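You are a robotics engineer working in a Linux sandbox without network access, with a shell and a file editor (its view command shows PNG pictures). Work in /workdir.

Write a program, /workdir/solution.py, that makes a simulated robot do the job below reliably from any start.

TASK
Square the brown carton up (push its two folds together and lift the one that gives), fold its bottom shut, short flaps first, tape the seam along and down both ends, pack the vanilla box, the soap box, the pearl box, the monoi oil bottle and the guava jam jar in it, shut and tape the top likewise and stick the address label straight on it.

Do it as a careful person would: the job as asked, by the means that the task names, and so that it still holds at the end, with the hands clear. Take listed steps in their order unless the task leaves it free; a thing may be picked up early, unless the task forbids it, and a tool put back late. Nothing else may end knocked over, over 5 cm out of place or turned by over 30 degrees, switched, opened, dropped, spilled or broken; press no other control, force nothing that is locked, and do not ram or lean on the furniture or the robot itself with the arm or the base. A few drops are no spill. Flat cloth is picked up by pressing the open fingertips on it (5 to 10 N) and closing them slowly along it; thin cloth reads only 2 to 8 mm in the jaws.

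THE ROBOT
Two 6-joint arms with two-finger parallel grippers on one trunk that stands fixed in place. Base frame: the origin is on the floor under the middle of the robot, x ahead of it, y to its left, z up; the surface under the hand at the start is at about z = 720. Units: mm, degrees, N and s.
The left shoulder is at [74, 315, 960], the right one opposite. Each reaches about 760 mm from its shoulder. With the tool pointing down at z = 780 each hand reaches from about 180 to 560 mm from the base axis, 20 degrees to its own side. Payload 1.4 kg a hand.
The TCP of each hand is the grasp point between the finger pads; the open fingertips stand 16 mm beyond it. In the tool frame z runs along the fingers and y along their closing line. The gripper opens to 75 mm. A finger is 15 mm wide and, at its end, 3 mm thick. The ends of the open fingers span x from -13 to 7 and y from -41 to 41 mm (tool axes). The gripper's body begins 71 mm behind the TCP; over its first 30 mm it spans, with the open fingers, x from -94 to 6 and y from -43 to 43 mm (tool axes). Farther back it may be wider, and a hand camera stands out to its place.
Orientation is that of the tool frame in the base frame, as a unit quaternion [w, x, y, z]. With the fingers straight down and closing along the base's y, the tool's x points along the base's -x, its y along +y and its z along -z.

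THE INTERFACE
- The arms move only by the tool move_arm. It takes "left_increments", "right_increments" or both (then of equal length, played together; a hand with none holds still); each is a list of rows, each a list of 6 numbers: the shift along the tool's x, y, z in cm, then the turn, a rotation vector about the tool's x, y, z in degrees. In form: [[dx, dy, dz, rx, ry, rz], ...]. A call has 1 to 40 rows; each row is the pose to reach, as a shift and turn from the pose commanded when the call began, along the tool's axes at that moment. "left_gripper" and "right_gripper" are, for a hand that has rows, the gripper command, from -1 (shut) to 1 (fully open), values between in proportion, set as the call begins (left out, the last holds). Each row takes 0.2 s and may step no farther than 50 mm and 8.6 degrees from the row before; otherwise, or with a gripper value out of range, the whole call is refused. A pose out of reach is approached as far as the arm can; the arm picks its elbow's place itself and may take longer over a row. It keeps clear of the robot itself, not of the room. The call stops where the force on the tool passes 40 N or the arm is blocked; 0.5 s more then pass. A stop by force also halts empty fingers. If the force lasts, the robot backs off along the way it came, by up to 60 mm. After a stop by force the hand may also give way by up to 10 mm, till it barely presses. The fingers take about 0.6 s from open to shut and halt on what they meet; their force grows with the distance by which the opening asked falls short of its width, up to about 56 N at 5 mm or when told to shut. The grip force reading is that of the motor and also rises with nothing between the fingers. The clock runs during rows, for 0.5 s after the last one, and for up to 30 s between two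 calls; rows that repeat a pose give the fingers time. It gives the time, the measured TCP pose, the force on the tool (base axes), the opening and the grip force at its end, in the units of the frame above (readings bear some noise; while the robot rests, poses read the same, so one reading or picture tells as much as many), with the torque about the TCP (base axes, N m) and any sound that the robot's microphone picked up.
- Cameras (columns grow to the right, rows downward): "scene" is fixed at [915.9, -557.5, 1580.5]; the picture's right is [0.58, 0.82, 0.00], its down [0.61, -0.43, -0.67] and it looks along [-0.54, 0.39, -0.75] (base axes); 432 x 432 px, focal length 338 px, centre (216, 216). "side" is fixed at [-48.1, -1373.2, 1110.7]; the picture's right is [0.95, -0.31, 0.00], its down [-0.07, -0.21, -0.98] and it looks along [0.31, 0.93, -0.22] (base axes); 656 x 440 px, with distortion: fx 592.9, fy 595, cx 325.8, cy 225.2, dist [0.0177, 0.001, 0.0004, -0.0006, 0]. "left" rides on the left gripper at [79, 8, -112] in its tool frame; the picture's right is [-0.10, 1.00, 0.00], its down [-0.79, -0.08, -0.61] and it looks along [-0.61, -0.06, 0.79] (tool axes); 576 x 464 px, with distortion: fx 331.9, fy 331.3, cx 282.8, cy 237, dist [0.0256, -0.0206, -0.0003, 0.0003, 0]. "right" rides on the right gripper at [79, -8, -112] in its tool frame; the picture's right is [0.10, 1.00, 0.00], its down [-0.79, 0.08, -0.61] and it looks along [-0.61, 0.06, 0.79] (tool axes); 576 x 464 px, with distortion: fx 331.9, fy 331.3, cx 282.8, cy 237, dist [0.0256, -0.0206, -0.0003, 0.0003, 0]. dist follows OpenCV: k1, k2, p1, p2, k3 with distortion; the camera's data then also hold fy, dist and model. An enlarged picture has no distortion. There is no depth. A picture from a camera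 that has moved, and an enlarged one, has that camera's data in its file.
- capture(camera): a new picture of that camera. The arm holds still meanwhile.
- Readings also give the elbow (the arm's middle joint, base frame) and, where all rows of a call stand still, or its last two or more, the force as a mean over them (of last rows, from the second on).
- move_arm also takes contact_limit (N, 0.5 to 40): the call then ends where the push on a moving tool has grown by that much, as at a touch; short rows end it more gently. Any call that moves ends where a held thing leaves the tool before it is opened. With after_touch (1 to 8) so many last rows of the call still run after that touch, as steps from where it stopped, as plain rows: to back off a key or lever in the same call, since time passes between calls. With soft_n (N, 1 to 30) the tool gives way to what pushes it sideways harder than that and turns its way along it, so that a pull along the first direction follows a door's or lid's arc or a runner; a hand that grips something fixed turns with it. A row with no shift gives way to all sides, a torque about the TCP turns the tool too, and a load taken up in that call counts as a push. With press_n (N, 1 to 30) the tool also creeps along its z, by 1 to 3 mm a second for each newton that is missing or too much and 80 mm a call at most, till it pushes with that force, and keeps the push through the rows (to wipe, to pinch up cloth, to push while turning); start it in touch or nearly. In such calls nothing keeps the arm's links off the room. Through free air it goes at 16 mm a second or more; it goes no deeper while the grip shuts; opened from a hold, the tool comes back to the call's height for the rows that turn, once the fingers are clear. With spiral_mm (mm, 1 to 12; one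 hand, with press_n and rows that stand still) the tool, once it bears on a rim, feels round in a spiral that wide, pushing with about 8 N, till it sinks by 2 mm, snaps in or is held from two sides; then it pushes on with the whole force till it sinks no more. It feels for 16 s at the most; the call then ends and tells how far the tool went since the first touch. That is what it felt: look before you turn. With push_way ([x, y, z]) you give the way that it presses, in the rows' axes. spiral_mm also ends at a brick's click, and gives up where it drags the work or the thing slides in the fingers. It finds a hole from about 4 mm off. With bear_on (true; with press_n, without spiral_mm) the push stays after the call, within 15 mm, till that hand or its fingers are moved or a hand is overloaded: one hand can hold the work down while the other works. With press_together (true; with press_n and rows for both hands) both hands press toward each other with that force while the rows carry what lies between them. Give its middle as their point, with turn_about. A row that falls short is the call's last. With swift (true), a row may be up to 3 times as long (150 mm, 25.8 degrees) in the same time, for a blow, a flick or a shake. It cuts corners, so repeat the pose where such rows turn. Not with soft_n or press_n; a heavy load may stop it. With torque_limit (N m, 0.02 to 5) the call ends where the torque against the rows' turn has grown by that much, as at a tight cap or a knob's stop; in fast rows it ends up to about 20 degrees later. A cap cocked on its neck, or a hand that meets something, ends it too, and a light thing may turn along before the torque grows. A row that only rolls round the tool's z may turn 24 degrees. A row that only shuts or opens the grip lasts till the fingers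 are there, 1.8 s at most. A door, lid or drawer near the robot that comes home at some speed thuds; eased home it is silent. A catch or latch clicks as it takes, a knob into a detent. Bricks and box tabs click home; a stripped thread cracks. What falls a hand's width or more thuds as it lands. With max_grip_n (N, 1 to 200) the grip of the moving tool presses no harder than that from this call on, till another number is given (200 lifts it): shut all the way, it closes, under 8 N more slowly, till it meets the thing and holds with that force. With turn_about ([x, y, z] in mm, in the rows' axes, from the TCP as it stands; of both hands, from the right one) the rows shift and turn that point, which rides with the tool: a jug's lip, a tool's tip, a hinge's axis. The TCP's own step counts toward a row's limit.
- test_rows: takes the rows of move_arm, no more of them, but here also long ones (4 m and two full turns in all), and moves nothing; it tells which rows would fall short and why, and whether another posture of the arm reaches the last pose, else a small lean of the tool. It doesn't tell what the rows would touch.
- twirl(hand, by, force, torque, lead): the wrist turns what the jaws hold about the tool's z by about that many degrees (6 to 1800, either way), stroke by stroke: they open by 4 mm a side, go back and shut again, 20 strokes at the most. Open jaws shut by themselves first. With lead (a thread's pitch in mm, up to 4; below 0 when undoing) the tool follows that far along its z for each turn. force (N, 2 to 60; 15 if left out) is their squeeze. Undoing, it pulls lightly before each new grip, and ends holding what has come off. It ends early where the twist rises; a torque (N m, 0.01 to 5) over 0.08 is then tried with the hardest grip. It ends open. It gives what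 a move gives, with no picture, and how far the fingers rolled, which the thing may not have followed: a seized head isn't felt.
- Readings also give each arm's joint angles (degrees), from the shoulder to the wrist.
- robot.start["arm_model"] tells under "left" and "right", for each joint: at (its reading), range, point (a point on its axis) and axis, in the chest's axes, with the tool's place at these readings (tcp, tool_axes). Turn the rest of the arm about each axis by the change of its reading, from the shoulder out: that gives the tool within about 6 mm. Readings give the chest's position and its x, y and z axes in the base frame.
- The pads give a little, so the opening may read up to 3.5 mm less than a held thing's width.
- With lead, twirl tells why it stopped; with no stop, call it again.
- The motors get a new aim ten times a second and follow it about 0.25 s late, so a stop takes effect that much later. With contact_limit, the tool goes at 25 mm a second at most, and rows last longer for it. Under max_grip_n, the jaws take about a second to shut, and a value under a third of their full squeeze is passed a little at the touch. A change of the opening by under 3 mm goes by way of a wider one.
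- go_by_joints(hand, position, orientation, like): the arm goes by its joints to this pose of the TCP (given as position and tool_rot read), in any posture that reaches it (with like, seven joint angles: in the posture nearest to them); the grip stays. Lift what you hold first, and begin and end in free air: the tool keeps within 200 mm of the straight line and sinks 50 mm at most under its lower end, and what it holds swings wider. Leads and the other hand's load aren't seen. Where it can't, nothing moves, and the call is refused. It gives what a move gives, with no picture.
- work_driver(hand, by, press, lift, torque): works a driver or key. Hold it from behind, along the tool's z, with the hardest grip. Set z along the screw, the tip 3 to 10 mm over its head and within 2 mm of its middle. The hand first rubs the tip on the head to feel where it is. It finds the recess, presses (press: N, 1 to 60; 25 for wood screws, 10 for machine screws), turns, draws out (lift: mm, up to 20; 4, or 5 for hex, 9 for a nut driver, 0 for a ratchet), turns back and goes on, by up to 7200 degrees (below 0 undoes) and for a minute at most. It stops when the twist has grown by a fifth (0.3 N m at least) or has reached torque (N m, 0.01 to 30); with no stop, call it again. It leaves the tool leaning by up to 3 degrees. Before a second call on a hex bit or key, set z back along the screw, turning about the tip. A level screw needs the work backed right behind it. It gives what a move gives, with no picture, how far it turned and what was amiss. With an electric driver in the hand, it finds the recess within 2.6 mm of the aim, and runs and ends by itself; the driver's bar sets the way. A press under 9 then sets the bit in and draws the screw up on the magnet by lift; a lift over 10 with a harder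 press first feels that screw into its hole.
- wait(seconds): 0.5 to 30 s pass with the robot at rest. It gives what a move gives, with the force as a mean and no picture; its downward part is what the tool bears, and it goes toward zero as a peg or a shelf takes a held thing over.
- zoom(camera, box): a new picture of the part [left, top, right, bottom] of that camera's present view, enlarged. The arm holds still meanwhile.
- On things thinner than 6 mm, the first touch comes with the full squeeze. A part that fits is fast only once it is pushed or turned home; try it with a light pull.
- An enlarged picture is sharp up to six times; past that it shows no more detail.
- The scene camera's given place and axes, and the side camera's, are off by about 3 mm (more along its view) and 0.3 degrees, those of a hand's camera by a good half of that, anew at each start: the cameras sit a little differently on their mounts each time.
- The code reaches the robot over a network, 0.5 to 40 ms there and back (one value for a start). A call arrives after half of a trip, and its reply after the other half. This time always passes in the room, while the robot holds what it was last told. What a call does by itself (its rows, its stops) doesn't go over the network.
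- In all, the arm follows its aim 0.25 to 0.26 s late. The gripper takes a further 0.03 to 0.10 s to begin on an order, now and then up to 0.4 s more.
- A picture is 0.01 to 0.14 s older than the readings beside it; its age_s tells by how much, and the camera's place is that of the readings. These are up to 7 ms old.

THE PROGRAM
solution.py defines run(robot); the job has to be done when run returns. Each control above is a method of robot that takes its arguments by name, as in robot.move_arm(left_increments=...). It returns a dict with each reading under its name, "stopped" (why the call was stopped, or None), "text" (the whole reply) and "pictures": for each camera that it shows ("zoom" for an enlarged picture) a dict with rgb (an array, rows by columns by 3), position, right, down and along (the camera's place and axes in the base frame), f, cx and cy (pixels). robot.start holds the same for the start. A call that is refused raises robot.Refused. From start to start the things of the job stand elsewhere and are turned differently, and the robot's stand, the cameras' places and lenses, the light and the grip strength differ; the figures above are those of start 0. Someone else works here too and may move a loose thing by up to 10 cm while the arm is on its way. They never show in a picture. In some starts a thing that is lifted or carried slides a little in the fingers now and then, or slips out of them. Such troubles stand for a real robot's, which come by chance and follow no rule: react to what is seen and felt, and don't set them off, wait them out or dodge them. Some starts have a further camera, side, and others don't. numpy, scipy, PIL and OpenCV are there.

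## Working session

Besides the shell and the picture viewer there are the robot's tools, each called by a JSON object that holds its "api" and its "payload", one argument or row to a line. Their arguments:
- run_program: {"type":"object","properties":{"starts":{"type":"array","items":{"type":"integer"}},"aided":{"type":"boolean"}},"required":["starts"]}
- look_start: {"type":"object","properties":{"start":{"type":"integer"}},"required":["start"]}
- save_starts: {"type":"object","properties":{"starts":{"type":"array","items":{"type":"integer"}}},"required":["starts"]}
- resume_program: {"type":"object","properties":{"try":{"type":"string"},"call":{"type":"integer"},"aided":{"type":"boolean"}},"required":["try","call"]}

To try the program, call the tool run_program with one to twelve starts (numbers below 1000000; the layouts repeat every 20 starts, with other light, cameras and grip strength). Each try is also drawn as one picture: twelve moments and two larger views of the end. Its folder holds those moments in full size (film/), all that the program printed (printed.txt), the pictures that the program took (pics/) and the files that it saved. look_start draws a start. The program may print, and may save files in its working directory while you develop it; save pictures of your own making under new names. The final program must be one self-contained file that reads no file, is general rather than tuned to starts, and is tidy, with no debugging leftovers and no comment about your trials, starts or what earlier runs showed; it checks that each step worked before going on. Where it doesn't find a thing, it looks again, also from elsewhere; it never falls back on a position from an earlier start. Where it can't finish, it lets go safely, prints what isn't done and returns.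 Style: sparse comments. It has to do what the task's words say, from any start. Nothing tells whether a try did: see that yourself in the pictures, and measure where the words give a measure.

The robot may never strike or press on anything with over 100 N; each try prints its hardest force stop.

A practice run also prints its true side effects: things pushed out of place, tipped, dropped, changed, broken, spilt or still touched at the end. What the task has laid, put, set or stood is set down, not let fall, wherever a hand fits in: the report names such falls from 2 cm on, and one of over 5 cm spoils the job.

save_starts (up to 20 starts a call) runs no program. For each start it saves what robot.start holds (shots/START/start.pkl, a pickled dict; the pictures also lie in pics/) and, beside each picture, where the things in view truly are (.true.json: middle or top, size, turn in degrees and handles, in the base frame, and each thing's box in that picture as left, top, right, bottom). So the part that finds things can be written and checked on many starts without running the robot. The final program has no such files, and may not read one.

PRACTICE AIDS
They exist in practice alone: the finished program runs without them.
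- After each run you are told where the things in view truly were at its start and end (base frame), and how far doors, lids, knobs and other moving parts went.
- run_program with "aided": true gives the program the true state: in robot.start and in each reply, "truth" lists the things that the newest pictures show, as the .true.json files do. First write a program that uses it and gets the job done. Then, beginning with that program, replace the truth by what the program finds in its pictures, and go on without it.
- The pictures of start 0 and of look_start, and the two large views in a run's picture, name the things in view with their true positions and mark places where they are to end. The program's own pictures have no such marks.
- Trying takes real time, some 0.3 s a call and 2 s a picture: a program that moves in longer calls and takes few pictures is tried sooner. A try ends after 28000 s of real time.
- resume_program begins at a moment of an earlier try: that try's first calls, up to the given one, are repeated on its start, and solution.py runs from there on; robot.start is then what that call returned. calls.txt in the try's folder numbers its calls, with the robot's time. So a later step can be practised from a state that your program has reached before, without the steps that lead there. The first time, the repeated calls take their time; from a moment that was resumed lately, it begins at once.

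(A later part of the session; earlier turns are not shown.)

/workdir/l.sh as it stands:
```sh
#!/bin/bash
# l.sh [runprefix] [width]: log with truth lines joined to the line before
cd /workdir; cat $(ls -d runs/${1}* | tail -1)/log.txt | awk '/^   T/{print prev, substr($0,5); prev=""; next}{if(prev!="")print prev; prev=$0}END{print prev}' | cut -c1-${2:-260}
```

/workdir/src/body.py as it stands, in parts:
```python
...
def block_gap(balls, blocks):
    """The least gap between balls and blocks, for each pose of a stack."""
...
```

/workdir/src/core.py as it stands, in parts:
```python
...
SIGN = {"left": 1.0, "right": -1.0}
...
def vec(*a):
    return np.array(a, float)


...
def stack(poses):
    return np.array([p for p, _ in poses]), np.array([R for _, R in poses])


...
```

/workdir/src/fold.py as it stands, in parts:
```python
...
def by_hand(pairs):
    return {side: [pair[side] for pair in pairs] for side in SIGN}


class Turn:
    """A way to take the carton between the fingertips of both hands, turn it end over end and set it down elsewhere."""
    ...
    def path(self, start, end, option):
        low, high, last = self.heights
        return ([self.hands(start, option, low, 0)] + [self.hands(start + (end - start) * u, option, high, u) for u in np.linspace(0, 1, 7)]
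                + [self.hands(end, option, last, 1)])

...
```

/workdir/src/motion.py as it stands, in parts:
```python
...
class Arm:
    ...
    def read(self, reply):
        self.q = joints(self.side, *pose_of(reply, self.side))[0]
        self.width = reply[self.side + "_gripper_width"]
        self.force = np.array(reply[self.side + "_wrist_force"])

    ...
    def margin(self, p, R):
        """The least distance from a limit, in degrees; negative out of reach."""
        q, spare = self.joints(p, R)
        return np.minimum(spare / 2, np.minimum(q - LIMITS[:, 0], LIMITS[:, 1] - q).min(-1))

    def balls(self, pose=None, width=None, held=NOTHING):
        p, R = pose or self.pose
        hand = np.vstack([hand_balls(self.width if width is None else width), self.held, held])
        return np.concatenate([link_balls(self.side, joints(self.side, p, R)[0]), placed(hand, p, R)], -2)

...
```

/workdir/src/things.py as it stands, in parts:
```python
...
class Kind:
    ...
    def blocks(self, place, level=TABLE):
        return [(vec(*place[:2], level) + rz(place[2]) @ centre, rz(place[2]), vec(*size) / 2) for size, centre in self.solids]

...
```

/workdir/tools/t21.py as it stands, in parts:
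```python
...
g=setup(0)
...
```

```bash
cd /workdir && ./l.sh 022 200 | tail -16; ls runs/045_start0/film; grep -n "def move" old/src1/motion.py; sed -n 1,200p /tmp/feas.txt | cut -c1-330 | head -70
```

```text
[407. -75. 937.] 60 -30 m48,33 l e[ 1 -0 -1] F[ 4 -0  0] | r e[ 1  1 -1] F[ 2 -0  1]   t68 w=93  C407,-75,722 y-90 t0
[407. -75. 807.] 60 -30 m40,34 l e[-1  1 -1] F[-0  2  2] | r e[1 1 1] F[ 0 -0  1]   t70 w=93  C407,-75,722 y-90 t0
[407. -75. 807.] 60 -30 m41,35 l e[-2  3 -2] F[-2  2  2] | r e[ 1 -2 -1] F[ 1 -2 -1]   t72 w=91  C407,-76,722 y-90 t0
[407. -75. 807.] 60 -30 m41,35 l e[-1  1 -1] F[-0  8  1] | r e[ 1 -1 -0] F[ 0 -7  1]   t73 w=91  C408,-76,722 y-90 t0
[407. -75. 867.] 60 -30 m44,35 l e[-5  2 -9] F[-1  6 -4] | r e[ 2  0 -0] F[-0 -6 -3]   t74 w=91  C406,-78,777 y-89 t2
[400.   0. 900.] 70 -15 m41,40 l e[-5 -1 -3] F[-1  6 -1] | r e[ 5 -1 -1] F[-2 -7 -0]   t76 w=91  C373,-3,819 y-88 t19
[400.   0. 900.] 80 15 m39,38 l e[-2  0 -1] F[-2  5 -1] | r e[ 2 -1 -3] F[-3 -5 -0]   t78 w=90  C335,1,847 y-90 t52
[400.   0. 900.] 90 52 m38,37 l e[-0  3 -1] F[-2  7 -1] | r e[ 3 -4 -6] F[-4 -7 -0]   t80 w=90  C321,1,899 y-90 t91
[400.   0. 863.] 90 52 m38,37 l e[-1  3 -2] F[0 8 2] | r e[ 3 -4 -1] F[-0 -8  2]   t82 w=90  C320,2,862 y-90 t90
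[400.   0. 863.] 90 52 m38,37 l e[-1  5 -4] F[-1  2  1] | r e[ 3 -5 -3] F[ 0 -2  2]   t82 w=90  C319,2,861 y-90 t90
[400.   0. 863.] 90 52 m38,37 l e[-1  0 -1] F[-3 -0  1] | r e[ 2  0 -2] F[-3  1  1]   t83 w=90  C319,2,861 y-90 t90
[ 400.    0. 1023.] 90 0 m5,3 l e[-1  1 -2] F[-3  0 -2] | r e[ 4  1 -5] F[-2  0 -2]   t86 w=90  C319,2,861 y-90 t90
   truth a rbf=0.0 lbf=-0.0 rw=89.5 lw=89.5 fbf=0.0 bbf=0.0 bw=90.5 rtf=0.0 [([319.0, 2.0, 861.0], -90.0, 90)]
   truth a rbf=0.0 lbf=-0.0 rw=89.5 lw=89.5 fbf=0.0 bbf=0.0 bw=90.5 rtf=0.0 [([319.0, 2.0, 861.0], -90.0, 90)]
MARK up call 40
00_0s.png
01_11s.png
02_23s.png
03_44s.png
04_64s.png
05_85s.png
06_96s.png
07_109s.png
08_150s.png
09_181s.png
10_204s.png
11_215s.png
135:    def move(self, left=None, right=None, speed=150, turn=35, grip=None, hold=0, **options):
# 0 edge 223 405,35,0 ?tape420,-377,9 0.37
   to_taping 433,-100,5 cpu2 drag433,-100,5:40
   pack_all 403,100,-30 cpu5 drag398,30,-105:66 drag403,100,-30:80
   to_short 398,0,90 cpu0 drag398,0,90:96
   to_taping 433,-100,15 cpu1 drag433,-100,15:106
   to_label 433,40,-15 cpu0 label(-12,90):4
   t814 calls 424 cpu 20
# 1 edge 176 355,-15,0 ?tape373,-425,10 0.33
   square 325,-172,0 cpu4 slide-30,-25
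   to_taping 410,-60,15 cpu1 drag410,-60,15:47
   pack_all 400,-30,-100 cpu8 drag400,-30,-100:89
   to_taping 410,-60,25 cpu1 drag410,-60,25:46
   to_label 430,40,-5 cpu0 label(-12,90):-1
   t801 calls 409 cpu 28
# 2 edge 224 361,122,14 ?tape405,-266,1 0.30
   square 393,-7,14 cpu0 REACH raise_walls r -8
   stand_up 404,0,90 cpu2 REACH travel r -4
   to_taping 434,-100,5 cpu1 drag434,-100,5:39
   pack_all 404,100,-30 cpu6 drag379,50,-110:29 drag404,100,-30:72
   to_short 399,0,90 cpu0 drag399,0,90:97
   to_taping 434,-60,15 cpu0 drag434,-60,15:90
   to_label 434,40,-15 cpu1 label(0,90):-4
   t835 calls 427 cpu 29
# 3 edge 370 491,6,3 ?tape586,-360,19 0.60
   to_taping 480,-140,-5 cpu4 drag480,-140,-5:74
   pack_all 490,60,-30 cpu7 pack(46,0):-53 restage vani415,-330,-4 drag485,10,-105:65 drag490,60,-30:55 pack(34,-6):-4 restage pear415,280,-4 pack(10,0):0 restage mono415,330,-132
   to_short 465,0,90 cpu0 drag465,0,90:77
   to_taping 500,-100,5 cpu3 drag500,-100,5:44
   t857 calls 464 cpu 26
# 4 edge 324 505,-15,0 ?tape528,-416,10 0.38
   to_taping 434,-100,5 cpu2 drag434,-100,5:39
   pack_all 444,20,-30 cpu12 pack(46,0):-81 restage(47,-25):-73 pick(180):-73 REACH travel r -16 REACH pick r -15 REACH settle r -15 REACH settle r -15 REACH pick r -15 REACH settle r -15 REACH settle r -15 REACH pick r -16 REACH restage r -19 restage vani369,-330,169 drag439,-10,-105:38 drag444,20,-30:72
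   to_short 419,0,90 cpu0 drag419,0,90:82
   to_taping 434,-100,15 cpu1 step_toward(1,0,0):3 drag434,-100,15:101
   to_label 434,40,-5 cpu1 label(-12,90):4
   t846 calls 439 cpu 29
# 5 edge 218 425,64,1 ?tape433,-395,18 0.44
   to_taping 428,-100,5 cpu2 drag428,-100,5:43
   pack_all 398,100,-30 cpu9 drag403,30,-105:56 drag398,100,-30:79 pack(46,-14):-4 restage soap338,530,-140 pack(34,-6):-10 restage(30,0):-1 pick(180):-1 restage pear298,530,223
   to_short 393,0,90 cpu0 drag393,0,90:16
   to_taping 428,-100,15 cpu3 drag428,-100,15:16 REACH travel r 0
   to_label 428,40,-5 cpu1 label(-12,90):4
   t857 calls 458 cpu 29
# 6 edge 272 456,64,2 ?tape510,-305,7 0.48
   square 485,-44,2 cpu6 slide25,25
   to_taping 422,-60,15 cpu3 drag422,-60,15:39
   pack_all 392,100,-30 cpu5 drag397,30,-105:60 drag392,100,-30:80
   to_short 407,0,90 cpu0 drag407,0,90:88
   to_taping 422,-100,15 cpu1 drag422,-100,15:104
   to_label 422,40,-15 cpu0 label(-12,90):1
   t817 calls 429 cpu 30
# 7 edge 318 509,110,3 ?tape550,-389,22 0.50
   square 488,-50,3 cpu2 slide-30,-25 REACH raise_walls r -18
   stand_up 418,0,90 cpu3 REACH travel r -13
   to_taping 428,-100,5 cpu2 drag428,-100,5:43
   pack_all 438,100,-30 cpu14 pack(46,12):-85 restage(47,0):-87 pick(0):-87 REACH travel r -22 REACH pick r -18 REACH settle r -17 REACH settle r -17 REACH pick r -17 REACH settle r -17 REACH settle r -17 REACH pick r -18 REACH restage r -22 restage vani363,-330,-11 drag433,30,-105:43 drag438,100,-30:71 pack(34,-6):-5 restage pe
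   to_short 413,0,90 cpu0 drag413,0,90:102
   to_taping 428,-100,15 cpu1 step_toward(1,0,0):3 drag428,-100,15:102
   to_label 428,40,-5 cpu1 label(-12,90):2
   t872 calls 465 cpu 38
# 8 edge 368 493,56,2 ?tape643,-309,6 0.56
   square 499,-102,2 cpu7 make_room(0,-25):4 slide0,-25 make_room(0,0):4 squaring(25,0,15,110):4 REACH raise_walls l 0 REACH raise_walls r -1
   to_taping 478,-140,-5 cpu3 drag478,-140,-5:11
   pack_all 488,100,-20 cpu9 drag483,30,-105:34 drag488,100,-20:55 pack(4,0):-15 restage(47,0):-8 pick(-224):-8 restage mono413,330,-132
   to_short 463,0,90 cpu0 drag463,0,90:87
   to_taping 498,-100,5 cpu2 drag498,-100,5:46
   t844 calls 438 cpu 38
# 9 edge 214 396,164,23 ?tape434,-241,11 0.39
   square 448,42,23 cpu0 REACH raise_walls r -11
   stand_up 394,0,90 cpu2 REACH travel r -3
```

```bash
cd /workdir && export OMP_NUM_THREADS=1 OPENBLAS_NUM_THREADS=1; cat > /tmp/a.py <<'E'
exec(open('tools/t21.py').read())
S=[(405,-75,0),(330,-140,0),(448,42,23),(499,-102,2),(505,-125,0),(393,-7,14),(400,-100,-20)]
E=[400,390,400,470,430,400,400]
for roll in(90,-90):
 for sp in((40,50,60,70) if roll>0 else (65,75)):
  for L in(90,75,60,45):
    T=Turn("legs",90,122,sp,(L,L-90),(roll,roll),(87,182,141),7)
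    r=[]
    for s,e in zip(S,E):
        P=by_hand(T.path(vec(*s),vec(e,0,0),(0,0)))
        m=min(g.arm[k].margin(*stack(P[k])).min() for k in SIGN)
        c=min(block_gap(g.arm[k].balls(stack(P[k]),75)[:,6:],g.blocks['robot']).min() for k in SIGN)
        r.append('%d/%d'%(m,c))
    B=g.left.balls(stack(P['left'][:1]),75)[0,6:]
    print(roll,sp,L,*r,'low %d'%((B[:,2]-B[:,3]).min()-720))
E
python3 /tmp/a.py
```

```text
90 40 90 -41/25 -56/-32 -58/-24 -14/114 -14/126 -62/-33 -74/-34 low 22
90 40 75 -17/32 -25/-23 -41/-22 3/119 8/134 -46/-39 -58/-48 low 25
90 40 60 6/50 -2/-10 -15/-8 -10/134 0/151 -20/-25 -28/-39 low 31
90 40 45 -12/81 -9/20 -12/24 -39/163 -20/178 -12/11 -12/5 low 40
90 50 90 -33/53 -45/-9 -53/-9 -10/139 -7/152 -57/-22 -65/-33 low 22
90 50 75 -14/59 -26/-2 -39/-6 5/143 9/159 -43/-20 -47/-39 low 20
90 50 60 5/71 -7/6 -18/4 -2/155 6/169 -22/-10 -20/-25 low 21
90 50 45 -5/93 -3/24 -5/23 -26/175 -12/188 -5/10 -5/3 low 26
90 60 90 -25/84 -36/15 -47/12 -5/167 0/177 -50/0 -54/-17 low 22
90 60 75 -10/87 -24/18 -34/15 8/170 11/182 -37/4 -35/-13 low 15
90 60 60 6/96 -10/27 -18/22 3/176 10/189 -21/10 -11/-3 low 12
90 60 45 0/111 -1/39 0/35 -16/188 -5/201 -1/23 0/15 low 13
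90 70 90 -18/104 -29/30 -38/38 1/190 0/199 -42/28 -44/10 low 22
90 70 75 -6/108 -21/34 -28/43 3/193 3/203 -31/33 -25/14 low 10
90 70 60 7/121 -11/46 -17/44 7/196 7/196 -19/34 -2/22 low 3
90 70 45 5/131 -7/57 -4/51 -8/202 0/193 -6/41 5/37 low 0
-90 65 90 -42/24 -51/-25 -58/-24 -14/113 -14/125 -62/-34 -74/-34 low 22
-90 65 75 -22/33 -50/-24 -46/-23 0/117 3/134 -51/-39 -62/-45 low 32
-90 65 60 -3/47 -47/-13 -28/-12 -4/131 -5/147 -33/-28 -37/-45 low 45
-90 65 45 -7/71 -54/7 -7/11 -36/154 -15/170 -7/-2 -7/-3 low 50
-90 75 90 -33/52 -45/-6 -54/-10 -36/138 -50/149 -58/-23 -65/-34 low 22
-90 75 75 -32/57 -58/-2 -45/-6 -53/141 -42/158 -56/-20 -50/-38 low 29
-90 75 60 -32/67 -50/3 -58/0 -53/151 -60/165 -45/-13 -28/-29 low 38
-90 75 45 -27/83 -55/16 -45/14 -41/166 -46/180 -35/0 -2/-4 low 31
```

```bash
cd /workdir && wc -l src/*.py
```

```text
    68 src/body.py
     1 src/cal_dev.py
   122 src/carton.py
   178 src/core.py
    84 src/dev.py
     2 src/exp.py
   108 src/eyes.py
   348 src/fold.py
     3 src/job.py
   276 src/motion.py
   224 src/pack.py
   211 src/see.py
   157 src/tape.py
   137 src/things.py
   186 src/work.py
  2105 total
```

```bash
cd /workdir && cat src/core.py src/body.py src/motion.py
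```

```text
"""Squares, folds, tapes, packs, closes and labels a carton with two soft arms."""
import itertools
import re

import cv2
import numpy as np
from scipy.ndimage import gaussian_filter1d, map_coordinates
from scipy.spatial.transform import Rotation

X, Y, Z = np.eye(3)
TABLE = 720.0
SIGN = {"left": 1.0, "right": -1.0}
OTHER = {"left": "right", "right": "left"}


class Trouble(Exception):
    pass


# Geometry. A pose is (point, axes); most functions also take stacks of them.

def vec(*a):
    return np.array(a, float)


def unit(v):
    return v / (np.linalg.norm(v, axis=-1, keepdims=True) + 1e-12)


def wrap(degrees, period=360):
    return (degrees + period / 2) % period - period / 2


def heading(v):
    return np.degrees(np.arctan2(v[1], v[0]))


def spin(k, degrees):
    a = np.radians(degrees)
    i, j = (k + 1) % 3, (k + 2) % 3
    R = np.zeros(np.shape(a) + (3, 3))
    R[..., k, k] = 1
    R[..., i, i] = R[..., j, j] = np.cos(a)
    R[..., j, i] = np.sin(a)
    R[..., i, j] = -R[..., j, i]
    return R


def rx(degrees):
    return spin(0, degrees)


def ry(degrees):
    return spin(1, degrees)


def rz(degrees):
    return spin(2, degrees)


def rotvec(R):
    return np.degrees(Rotation.from_matrix(R).as_rotvec())


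def from_rotvec(v):
    return Rotation.from_rotvec(np.radians(v)).as_matrix()


def down(yaw=0.0, pitch=0.0):
    """Fingers down, then pitched forward and turned about the vertical."""
    return rz(yaw) @ ry(180 - pitch)


def leaning(way, lean):
    """The turn that swings fingers which point down toward the heading way."""
    return rz(way) @ ry(-lean) @ rz(-way)


TIP = vec(-3, 0, 16)


def tip(p, R, at=TIP):
    """The pose that puts this point of the tool at p."""
    return p - R @ at, R


def touching(p, R, normal):
    """The pose in which the shut fingertips touch, at p, a face with this normal."""
    return tip(p, R, TIP - vec(10, 3, 0) * np.tanh(6 * normal @ R))


def shifted(pose, by):
    return pose[0] + by, pose[1]


def backed(pose, by):
    return pose[0] - by * pose[1][:, 2], pose[1]


def relative(pose, other):
    """The other pose, in the axes of the first."""
    return pose[1].T @ (other[0] - pose[0]), pose[1].T @ other[1]


def carrying(hold, p, R, at=0 * X):
    """The pose of the tool that gives a held thing the axes R and puts its point at on p."""
    return tip(p, R @ hold[1].T, hold[0] + hold[1] @ at)


def between(a, b, u):
    return a[0] + (b[0] - a[0]) * u, from_rotvec(rotvec(b[1] @ a[1].T) * u) @ a[1]


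def apart(a, b):
    return np.linalg.norm(a[0] - b[0]), np.linalg.norm(rotvec(b[1] @ a[1].T))


def stack(poses):
    return np.array([p for p, _ in poses]), np.array([R for _, R in poses])


def pose_of(reply, side):
    w, x, y, z = reply[side + "_tool_rot"]
    return np.array(reply[side + "_position"], float), Rotation.from_quat([x, y, z, w]).as_matrix()


# The arms

LIMITS = np.array([[-148, 173], [-88, 118], [2, 175], [-88, 88], [2, 178], [-118, 118]], float)
WRIST = vec(44, 0, 166.3)
MOUNT = np.array([[0, 0, 1], [0, 1, 0], [-1, 0, 0]], float)


def base(side):
    return vec(60, 300 * SIGN[side], 960)


def joints(side, p, R):
    """Joint angles for a TCP pose, and how much farther the arm could stretch."""
    s = SIGN[side]
    w = p - R @ WRIST - base(side)
    yaw = np.degrees(np.arctan2(w[..., 1], w[..., 0]))
    Ra = rz(-yaw) @ R
    swing = np.degrees(np.arcsin(np.clip(Ra[..., 1, 2], -1, 1)))
    pitch = wrap(np.degrees(np.arctan2(-Ra[..., 2, 2], Ra[..., 0, 2])) - 90) + 90
    Rw = rz(-swing) @ ry(-pitch) @ Ra
    roll = np.degrees(np.arctan2(Rw[..., 2, 1], Rw[..., 1, 1]))
    r = np.hypot(w[..., 0], w[..., 1]) - 20 - 74 * np.cos(np.radians(pitch))
    h = w[..., 2] + 74 * np.sin(np.radians(pitch))
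    a, b, d = 264.0, np.hypot(245, 60), np.hypot(r, h)
    spare = a + b - 1 - d
    d = np.clip(d, 20, a + b - 1e-6)
    shoulder = np.degrees(np.arctan2(r, h) - np.arccos(np.clip((a * a + d * d - b * b) / (2 * a * d), -1, 1)))
    elbow = 180 - np.degrees(np.arccos(np.clip((a * a + b * b - d * d) / (2 * a * b), -1, 1)) - np.arctan2(60, 245))
    q = np.stack([-s * yaw, shoulder, elbow, pitch - shoulder - elbow + 90, 90 + s * swing, -s * roll], -1)
    return q, spare


def forward(side, q):
    """TCP pose at these joint angles, and the points along the arm."""
    s = SIGN[side]
    R = rz(-s * q[..., 0])
    points = [base(side) + R @ vec(20, 0, 0)]
    for angle, link in ((q[..., 1], vec(0, 0, 264)), (q[..., 2] - 90, vec(245, 0, 60)), (q[..., 3], vec(74, 0, 0))):
        R = R @ ry(angle)
        points.append(points[-1] + R @ link)
    R = R @ rz(s * (q[..., 4] - 90)) @ rx(-s * q[..., 5]) @ MOUNT
    return points[-1] + R @ WRIST, R, points


def jacobian(side, q):
    """Columns: shift (mm) and turn (degrees) of the TCP for one degree of each joint."""
    s = SIGN[side]
    p, R, pts = forward(side, q)
    bend = rz(-s * q[0]) @ Y
    axes = np.array([-s * Z, bend, bend, bend, s * np.cross(unit(pts[3] - pts[2]), bend), -s * R[:, 2]])
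    origins = np.array([base(side), pts[0], pts[1], pts[2], pts[3], pts[3]])
    return np.hstack([np.cross(axes, p - origins) * np.pi / 180, axes]).T


# Shapes for keeping clear: balls (x, y, z, radius) for the robot, blocks (centre, axes, half size) for the rest

def beads(a, b, r, r2=None):
    r2 = r if r2 is None else r2
    n = int(np.linalg.norm(np.subtract(b, a)) / (0.55 * (r + r2))) + 2
    return np.linspace(np.r_[a, r], np.r_[b, r2], n)


PALM = np.vstack([beads((x, -29, -85), (x, 29, -85), 15) for x in (-80, -55, -30, -8)]
                 + [beads((-44, 0, -115), (-44, 0, -170), 31), beads((10, 0, -92), (70, 0, -115), 9), [[85, 0, -122, 21]]])
FINGER = np.vstack([beads((3, 2, 12), (-3, 14, -58), 4, 13), beads((-10, 2, 12), (-50, 8, -35), 4, 9),
                    beads((-50, 8, -35), (-85, 14, -58), 9, 13), beads((-15, 6, -15), (-40, 14, -58), 7, 13)])


def hand_balls(width):
    finger = FINGER + [0, width / 2, 0, 0]
    return np.vstack([PALM, finger, finger * [1, -1, 1, 1]])


def placed(balls, p, R):
    centres = np.einsum("...ij,nj->...ni", R, balls[:, :3]) + p[..., None, :]
    return np.concatenate([centres, np.broadcast_to(balls[:, 3:], centres.shape[:-1] + (1,))], -1)


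def link_balls(side, q):
    _, _, (shoulder, elbow, wrist, swivel) = forward(side, q)
    bend = rz(-SIGN[side] * q[..., 0]) @ Y
    knee = elbow + rz(-SIGN[side] * q[..., 0]) @ ry(q[..., 1] + q[..., 2] - 90) @ Z * 60
    motor = swivel + 62 * np.cross(unit(swivel - wrist), bend)
    rods = []
    for a, b, r, n in ((shoulder, elbow, 48, 6), (knee, wrist, 44, 7), (wrist, motor, 38, 4), (swivel, motor, 36, 2)):
        centres = a[..., None, :] + np.linspace(0, 1, n)[:, None] * (b - a)[..., None, :]
        rods.append(np.concatenate([centres, np.full(centres.shape[:-1] + (1,), r)], -1))
    return np.concatenate(rods, -2)


def gap(a, b):
    """The least gap between two sets of balls, for each pose of a stack."""
    p, q = a[..., :3], b[..., :3]
    square = (p * p).sum(-1)[..., :, None] + (q * q).sum(-1)[..., None, :] - 2 * p @ np.swapaxes(q, -1, -2)
    return (np.sqrt(np.maximum(square, 0)) - a[..., :, None, 3] - b[..., None, :, 3]).min((-1, -2))


def block_gap(balls, blocks):
    """The least gap between balls and blocks, for each pose of a stack."""
    centre, R, half = (np.array(part) for part in zip(*blocks))
    points = balls[..., :3].reshape(-1, 3)
    x, y, z = (abs(points @ R[:, :, k].T - (centre * R[:, :, k]).sum(1)) - half[:, k] for k in range(3))
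    d = np.sqrt(sum(np.maximum(v, 0) ** 2 for v in (x, y, z))) + np.minimum(np.maximum(np.maximum(x, y), z), 0)
    return (d.min(1).reshape(balls.shape[:-1]) - balls[..., 3]).min(-1)


CORNERS = np.array(list(itertools.product((-1, 1), repeat=3)), float)


def corners(block):
    centre, R, half = block
    return centre + (CORNERS * half) @ R.T


def block_balls(block, r):
    """Balls that fill a block."""
    centre, R, half = block
    r = min(r, half.min())
    grid = np.array(list(itertools.product(*(np.linspace(r - h, h - r, int(1.4 * (h - r) / r + 1.9)) for h in half))))
    return np.column_stack([centre + grid @ R.T, np.full(len(grid), r * 1.15)])


# Moving

FRICTION = vec(0.18, 0.55, 0.58, 0.55, 0.55, 0.3)
STIFFNESS = vec(80, 80, 80, 10, 10, 10) * np.pi / 180
BACKLASH = 0.08
NOTHING = np.zeros((0, 4))


def each(value, side):
    return value[side] if isinstance(value, dict) else value


def true_pose(side, q, lag, cal):
    """cal: six joint offsets, the shift and tilt of the arm's base, and the shift and turn of the camera on its mount."""
    p, R, _ = forward(side, q + cal[:6] - BACKLASH * lag)
    tilt = rx(cal[9]) @ ry(cal[10])
    return (p - base(side)) @ tilt.T + base(side) + cal[6:9], tilt @ R


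class Arm:
    """One arm: its calibration, what it was last told and where it truly is."""

    def __init__(self, side, reply):
        self.side = side
        self.cal = np.zeros(17)
        self.lag = np.zeros(6)
        self.bias = np.zeros(6)
        self.load = self.push = self.hold = None
        self.held = NOTHING
        self.read(reply)
        self.told = pose_of(reply, side)
        self.aim = self.pose

    def read(self, reply):
        self.q = joints(self.side, *pose_of(reply, self.side))[0]
        self.width = reply[self.side + "_gripper_width"]
        self.force = np.array(reply[self.side + "_wrist_force"])

    @property
    def pose(self):
        return true_pose(self.side, self.q, self.lag, self.cal)

    def joints(self, p, R):
        tilt = rx(self.cal[9]) @ ry(self.cal[10])
        q, spare = joints(self.side, (p - base(self.side) - self.cal[6:9]) @ tilt + base(self.side), tilt.T @ R)
        return q - self.cal[:6], spare

    def motor(self, p, R):
        return self.joints(p, R)[0]

    def margin(self, p, R):
        """The least distance from a limit, in degrees; negative out of reach."""
        q, spare = self.joints(p, R)
        return np.minimum(spare / 2, np.minimum(q - LIMITS[:, 0], LIMITS[:, 1] - q).min(-1))

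    def balls(self, pose=None, width=None, held=NOTHING):
        p, R = pose or self.pose
        hand = np.vstack([hand_balls(self.width if width is None else width), self.held, held])
        return np.concatenate([link_balls(self.side, joints(self.side, p, R)[0]), placed(hand, p, R)], -2)

    def give(self, q, R):
        """How far the soft joints must be led to bear the load and to push; each is (force, point of the tool)."""
        J, lead = jacobian(self.side, q), np.zeros(6)
        for force, point in filter(None, (self.load, self.push)):
            lead += (J[:3].T @ force * 180 / np.pi + J[3:].T @ np.cross(R @ point, force)) / 1000 / STIFFNESS
        return lead

    def order(self, p, R):
        q = self.motor(p, R)
        self.lag = np.clip(self.lag + (q - self.motor(*self.aim)) / 0.2, -1, 1)
        self.aim = (p, R)
        q = q + (FRICTION + BACKLASH) * self.lag + self.bias + self.give(q, R)
        return forward(self.side, np.clip(q, LIMITS[:, 0] + 0.3, LIMITS[:, 1] - 0.3))[:2]


class Mover:
    """Moves the arms to true poses and keeps them clear of what is known to stand about."""

    def __init__(self, robot):
        self.robot = robot
        self.arm = {side: Arm(side, robot.start) for side in SIGN}
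        self.left, self.right = self.arm["left"], self.arm["right"]
        self.blocks = {"robot": [(vec(10, 0, 870), np.eye(3), vec(140, 450, 22)), (vec(0, 0, 1200), np.eye(3), vec(40, 40, 400))]}
        self.heard = []
        self.dice = np.random.default_rng(0)

    def take(self, reply):
        for arm in self.arm.values():
            arm.read(reply)
        self.heard += re.findall(r"heard: *(.*)", reply["text"])
        return reply

    def wait(self, seconds):
        self.take(self.robot.wait(seconds=seconds))

    def send(self, orders, grip, options):
        """Plays commanded poses; False if the robot stopped short of their end."""
        poses = {side: [self.arm[side].told] + list(path) for side, path in orders.items()}
        fine = {side: [] for side in poses}
        for k in range(len(next(iter(orders.values())))):
            n = int(np.ceil(max(max(d / 48, a / 8.3, 1) for d, a in (apart(p[k], p[k + 1]) for p in poses.values()))))
            for side, p in poses.items():
                fine[side] += [between(p[k], p[k + 1], (i + 1) / n) for i in range(n)]
        for first in range(0, len(next(iter(fine.values()))), 40):
            args = dict(options)
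            for side, path in fine.items():
                arm = self.arm[side]
                p0, R0 = arm.told
                args[side + "_increments"] = [np.r_[R0.T @ (p - p0) / 10, rotvec(R0.T @ R)].tolist() for p, R in path[first:first + 40]]
                arm.told = path[first:first + 40][-1]
                if side in grip:
                    args[side + "_gripper"] = float(np.clip(grip[side] / 37.5 - 1, -1, 1))
            reply = self.take(self.robot.move_arm(**args))
            lost = [side for side in fine if reply["stopped"] or side + " hand out of reach" in reply["text"]]
            for side in lost:
                self.arm[side].told = pose_of(reply, side)
            if "held thing left" in (reply["stopped"] or ""):
                row = re.search(r"in row (\d+)", reply["text"])
                done = first + (int(row.group(1)) - 1 if row else 0)
                return self.send({side: path[min(done, len(path) - 1):] for side, path in fine.items()}, grip, options)
            if lost:
                for side in lost:
                    self.arm[side].aim, self.arm[side].bias = self.arm[side].pose, np.zeros(6)
                return False
        return True

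    def move(self, left=None, right=None, speed=150, turn=35, grip=None, hold=0, **options):
        """Takes the tools through their waypoints, in step with each other."""
        paths = {side: [self.arm[side].aim] + (path if isinstance(path, list) else [path])
                 for side, path in (("left", left), ("right", right)) if path is not None}
        longest = max(map(len, paths.values()))
        paths = {side: path + path[-1:] * (longest - len(path)) for side, path in paths.items()}
        times = np.cumsum([0] + [max(max(d / speed, a / turn, 1e-4) for d, a in (apart(p[k], p[k + 1]) for p in paths.values()))
                                 for k in range(longest - 1)])
        orders = {side: [] for side in paths}
        for t in np.linspace(0, times[-1], int(np.ceil(times[-1] / 0.2)) + 1)[1:]:
            k = min(np.searchsorted(times, t - 1e-9), longest - 1) - 1
            for side, path in paths.items():
                orders[side].append(self.arm[side].order(*between(path[k], path[k + 1], (t - times[k]) / (times[k + 1] - times[k]))))
        return self.send({side: rows + rows[-1:] * hold for side, rows in orders.items()}, grip or {}, options)

    def go(self, side, path, width=None, **options):
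        return self.move(**{side: path}, grip=None if width is None else {side: width}, **options)

    def grip(self, side, width, force=200):
        self.send({side: [self.arm[side].told] * 4}, {side: width}, {"max_grip_n": force})
        return self.arm[side].width

    def settle(self, *sides, tol=1.5):
        """Takes out what is left between the aim and the pose reached; for free air only."""
        for _ in range(2):
            todo = {}
            for side in sides:
                arm = self.arm[side]
                d, a = apart(arm.pose, arm.aim)
                if d > tol or a > tol / 2:
                    miss = arm.motor(*arm.aim) + BACKLASH * arm.lag - arm.q
                    arm.bias = np.clip(arm.bias + miss, -6, 6)
                    arm.lag = np.where(abs(miss) > 0.1, np.sign(miss), arm.lag)
                    todo[side] = arm.aim
            if todo:
                self.move(**todo)

    def relax(self, *sides):
        for side in sides or SIGN:
            self.arm[side].push = None

    def clearance(self, balls, skip=(), also=()):
        """An arm's gap to the table and to the things about, for each pose; the upper arm is left out."""
        balls = balls[..., 6:, :]
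        body = balls[..., :13 + len(PALM), :] if "table" in skip else balls
        return np.minimum((body[..., 2] - body[..., 3]).min(-1) - TABLE, self.distance(balls, skip, also))

    def distance(self, balls, skip=(), also=()):
        return block_gap(balls, [block for name, blocks in self.blocks.items() if name not in skip for block in blocks] + list(also))

    def room(self, paths, width=0, skip=("carton", "table"), alone=False, also=(), held=NOTHING):
        """How well the poses suit, in mm: the least of reach, clearance and the gap between the arms."""
        poses = {side: stack(path) for side, path in paths.items()}
        least = min(2.5 * self.arm[side].margin(*pose).min() for side, pose in poses.items())
        if least < -10:
            return least - 30
        balls = {side: self.arm[side].balls(pose, each(width, side), held if side == list(paths)[-1] else NOTHING) for side, pose in poses.items()}
        for some in balls.values():
            least = min(least, self.clearance(some, skip, also).min())
        if not alone:
            pair = [balls[side] if side in balls else self.arm[side].balls() for side in SIGN]
            least = min(least, gap(*pair).min() - 30)
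        return least

    def choose(self, score, *ranges, enough=12, cost=None):
        """The best of all combinations, and its room: room counts up to enough, less the cost.

        A score may yield several rooms, the quick ones first; the least counts. Options early in their ranges cost less.
        """
        cost = cost or (lambda *option: 0.4 * sum(list(values).index(value) for values, value in zip(ranges, option)))
        best, chosen = -np.inf, None
        for option in sorted(itertools.product(*ranges), key=lambda option: cost(*option)):
            price, room = cost(*option), np.inf
            if enough - price <= best:
                break
            rooms = score(*option)
            for part in [rooms] if np.isscalar(rooms) else rooms:
                room = min(room, part)
                if room - price <= best:
                    break
            else:
                best, chosen = min(room, enough) - price, (option, room)
        return chosen

    def way(self, side, goal, width, skip):
        """Poses of a free way to the goal, straight in the joints between up to two turning points."""
        arm, other = self.arm[side], self.arm[OTHER[side]].balls()
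        a, b = joints(side, *arm.aim)[0], joints(side, *goal)[0]

        def sample(vias, n=7):
            nodes = np.vstack([a, vias, b])
            return np.vstack([np.linspace(nodes[k], nodes[k + 1], n + 1)[1:] for k in range(3)])

        def cost(vias):
            q = np.vstack([a, sample(vias)])
            p, R, _ = forward(side, q)
            balls = arm.balls((p, R), width)
            free = np.minimum(self.clearance(balls, skip), gap(balls[:, ::2], other[::2]) - 35)
            steps = np.linalg.norm(np.diff(p, axis=0), axis=1) + 1.5 * np.linalg.norm(np.diff(q, axis=0), axis=1)
            run = np.r_[0, np.cumsum(steps)]
            need = np.minimum(32, np.minimum(free[0] + 0.15 * run, free[-1] + 0.15 * (run[-1] - run)))
            short = np.maximum(need - free, 0).max() + np.maximum(3 - arm.margin(p, R)[1:-1], 0).max()
            return 40 * short + run[-1] + 3 * max(steps.max() - 90, 0), short

        def raised(pose, up):
            lean = leaning(heading(pose[0] - base(side)), up / 8)
            return joints(side, pose[0] + up * Z, lean @ pose[1])[0]

        best = np.array([a + (b - a) / 3, b + (a - b) / 3])
        value, short = cost(best)
        if short > 1:
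            tries = [np.array([raised(arm.aim, u), raised(goal, v)]) for u in (10, 70, 140, 220) for v in (10, 70, 140, 220)]
            for k in range(240):
                if k >= len(tries) and short < 1 and k > 40:
                    break
                vias = tries[k] if k < len(tries) else best + self.dice.normal(size=(2, 6)) * self.dice.choice([4, 10, 22])
                vias = np.clip(vias, LIMITS[:, 0] + 6, LIMITS[:, 1] - 12)
                found = cost(vias)
                if found[0] < value:
                    best, (value, short) = vias, found
        return list(zip(*forward(side, sample(best))[:2]))[:-1] + [goal]

    def travel(self, side, goal, width=None, skip=(), speed=230, turn=45):
        arm = self.arm[side]
        arm.push, arm.bias = None, np.zeros(6)
        for _ in range(3):
            path = self.way(side, goal, max(arm.width, width or 0), skip)
            if self.go(side, path, width, speed=speed, turn=turn):
                return
            self.go(side, shifted(arm.aim, vec(-15, 25 * SIGN[side], 25)))
        raise Trouble("the %s arm found no free way" % side)

    def arrive(self, goals, width=None):
        """Brings one hand or both to their goals, with the other arm out of the way."""
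        def clear(side):
            return gap(self.arm[side].balls(goals[side], each(width, side)), self.arm[OTHER[side]].balls())

        order = sorted(goals, key=clear, reverse=True)
        if clear(order[0]) < 90 and not self.arm[OTHER[order[0]]].push:
            self.home(OTHER[order[0]])
        for side in order:
            self.travel(side, goals[side], each(width, side))

    def home(self, *sides):
        for side in sorted(sides or SIGN, key=lambda s: -self.arm[s].aim[0][1] * SIGN[s]):
            goal = vec(235, 480 * SIGN[side], 1010), down(-25 * SIGN[side], 10)
            if apart(self.arm[side].aim, goal)[0] > 20:
                self.travel(side, goal)
```

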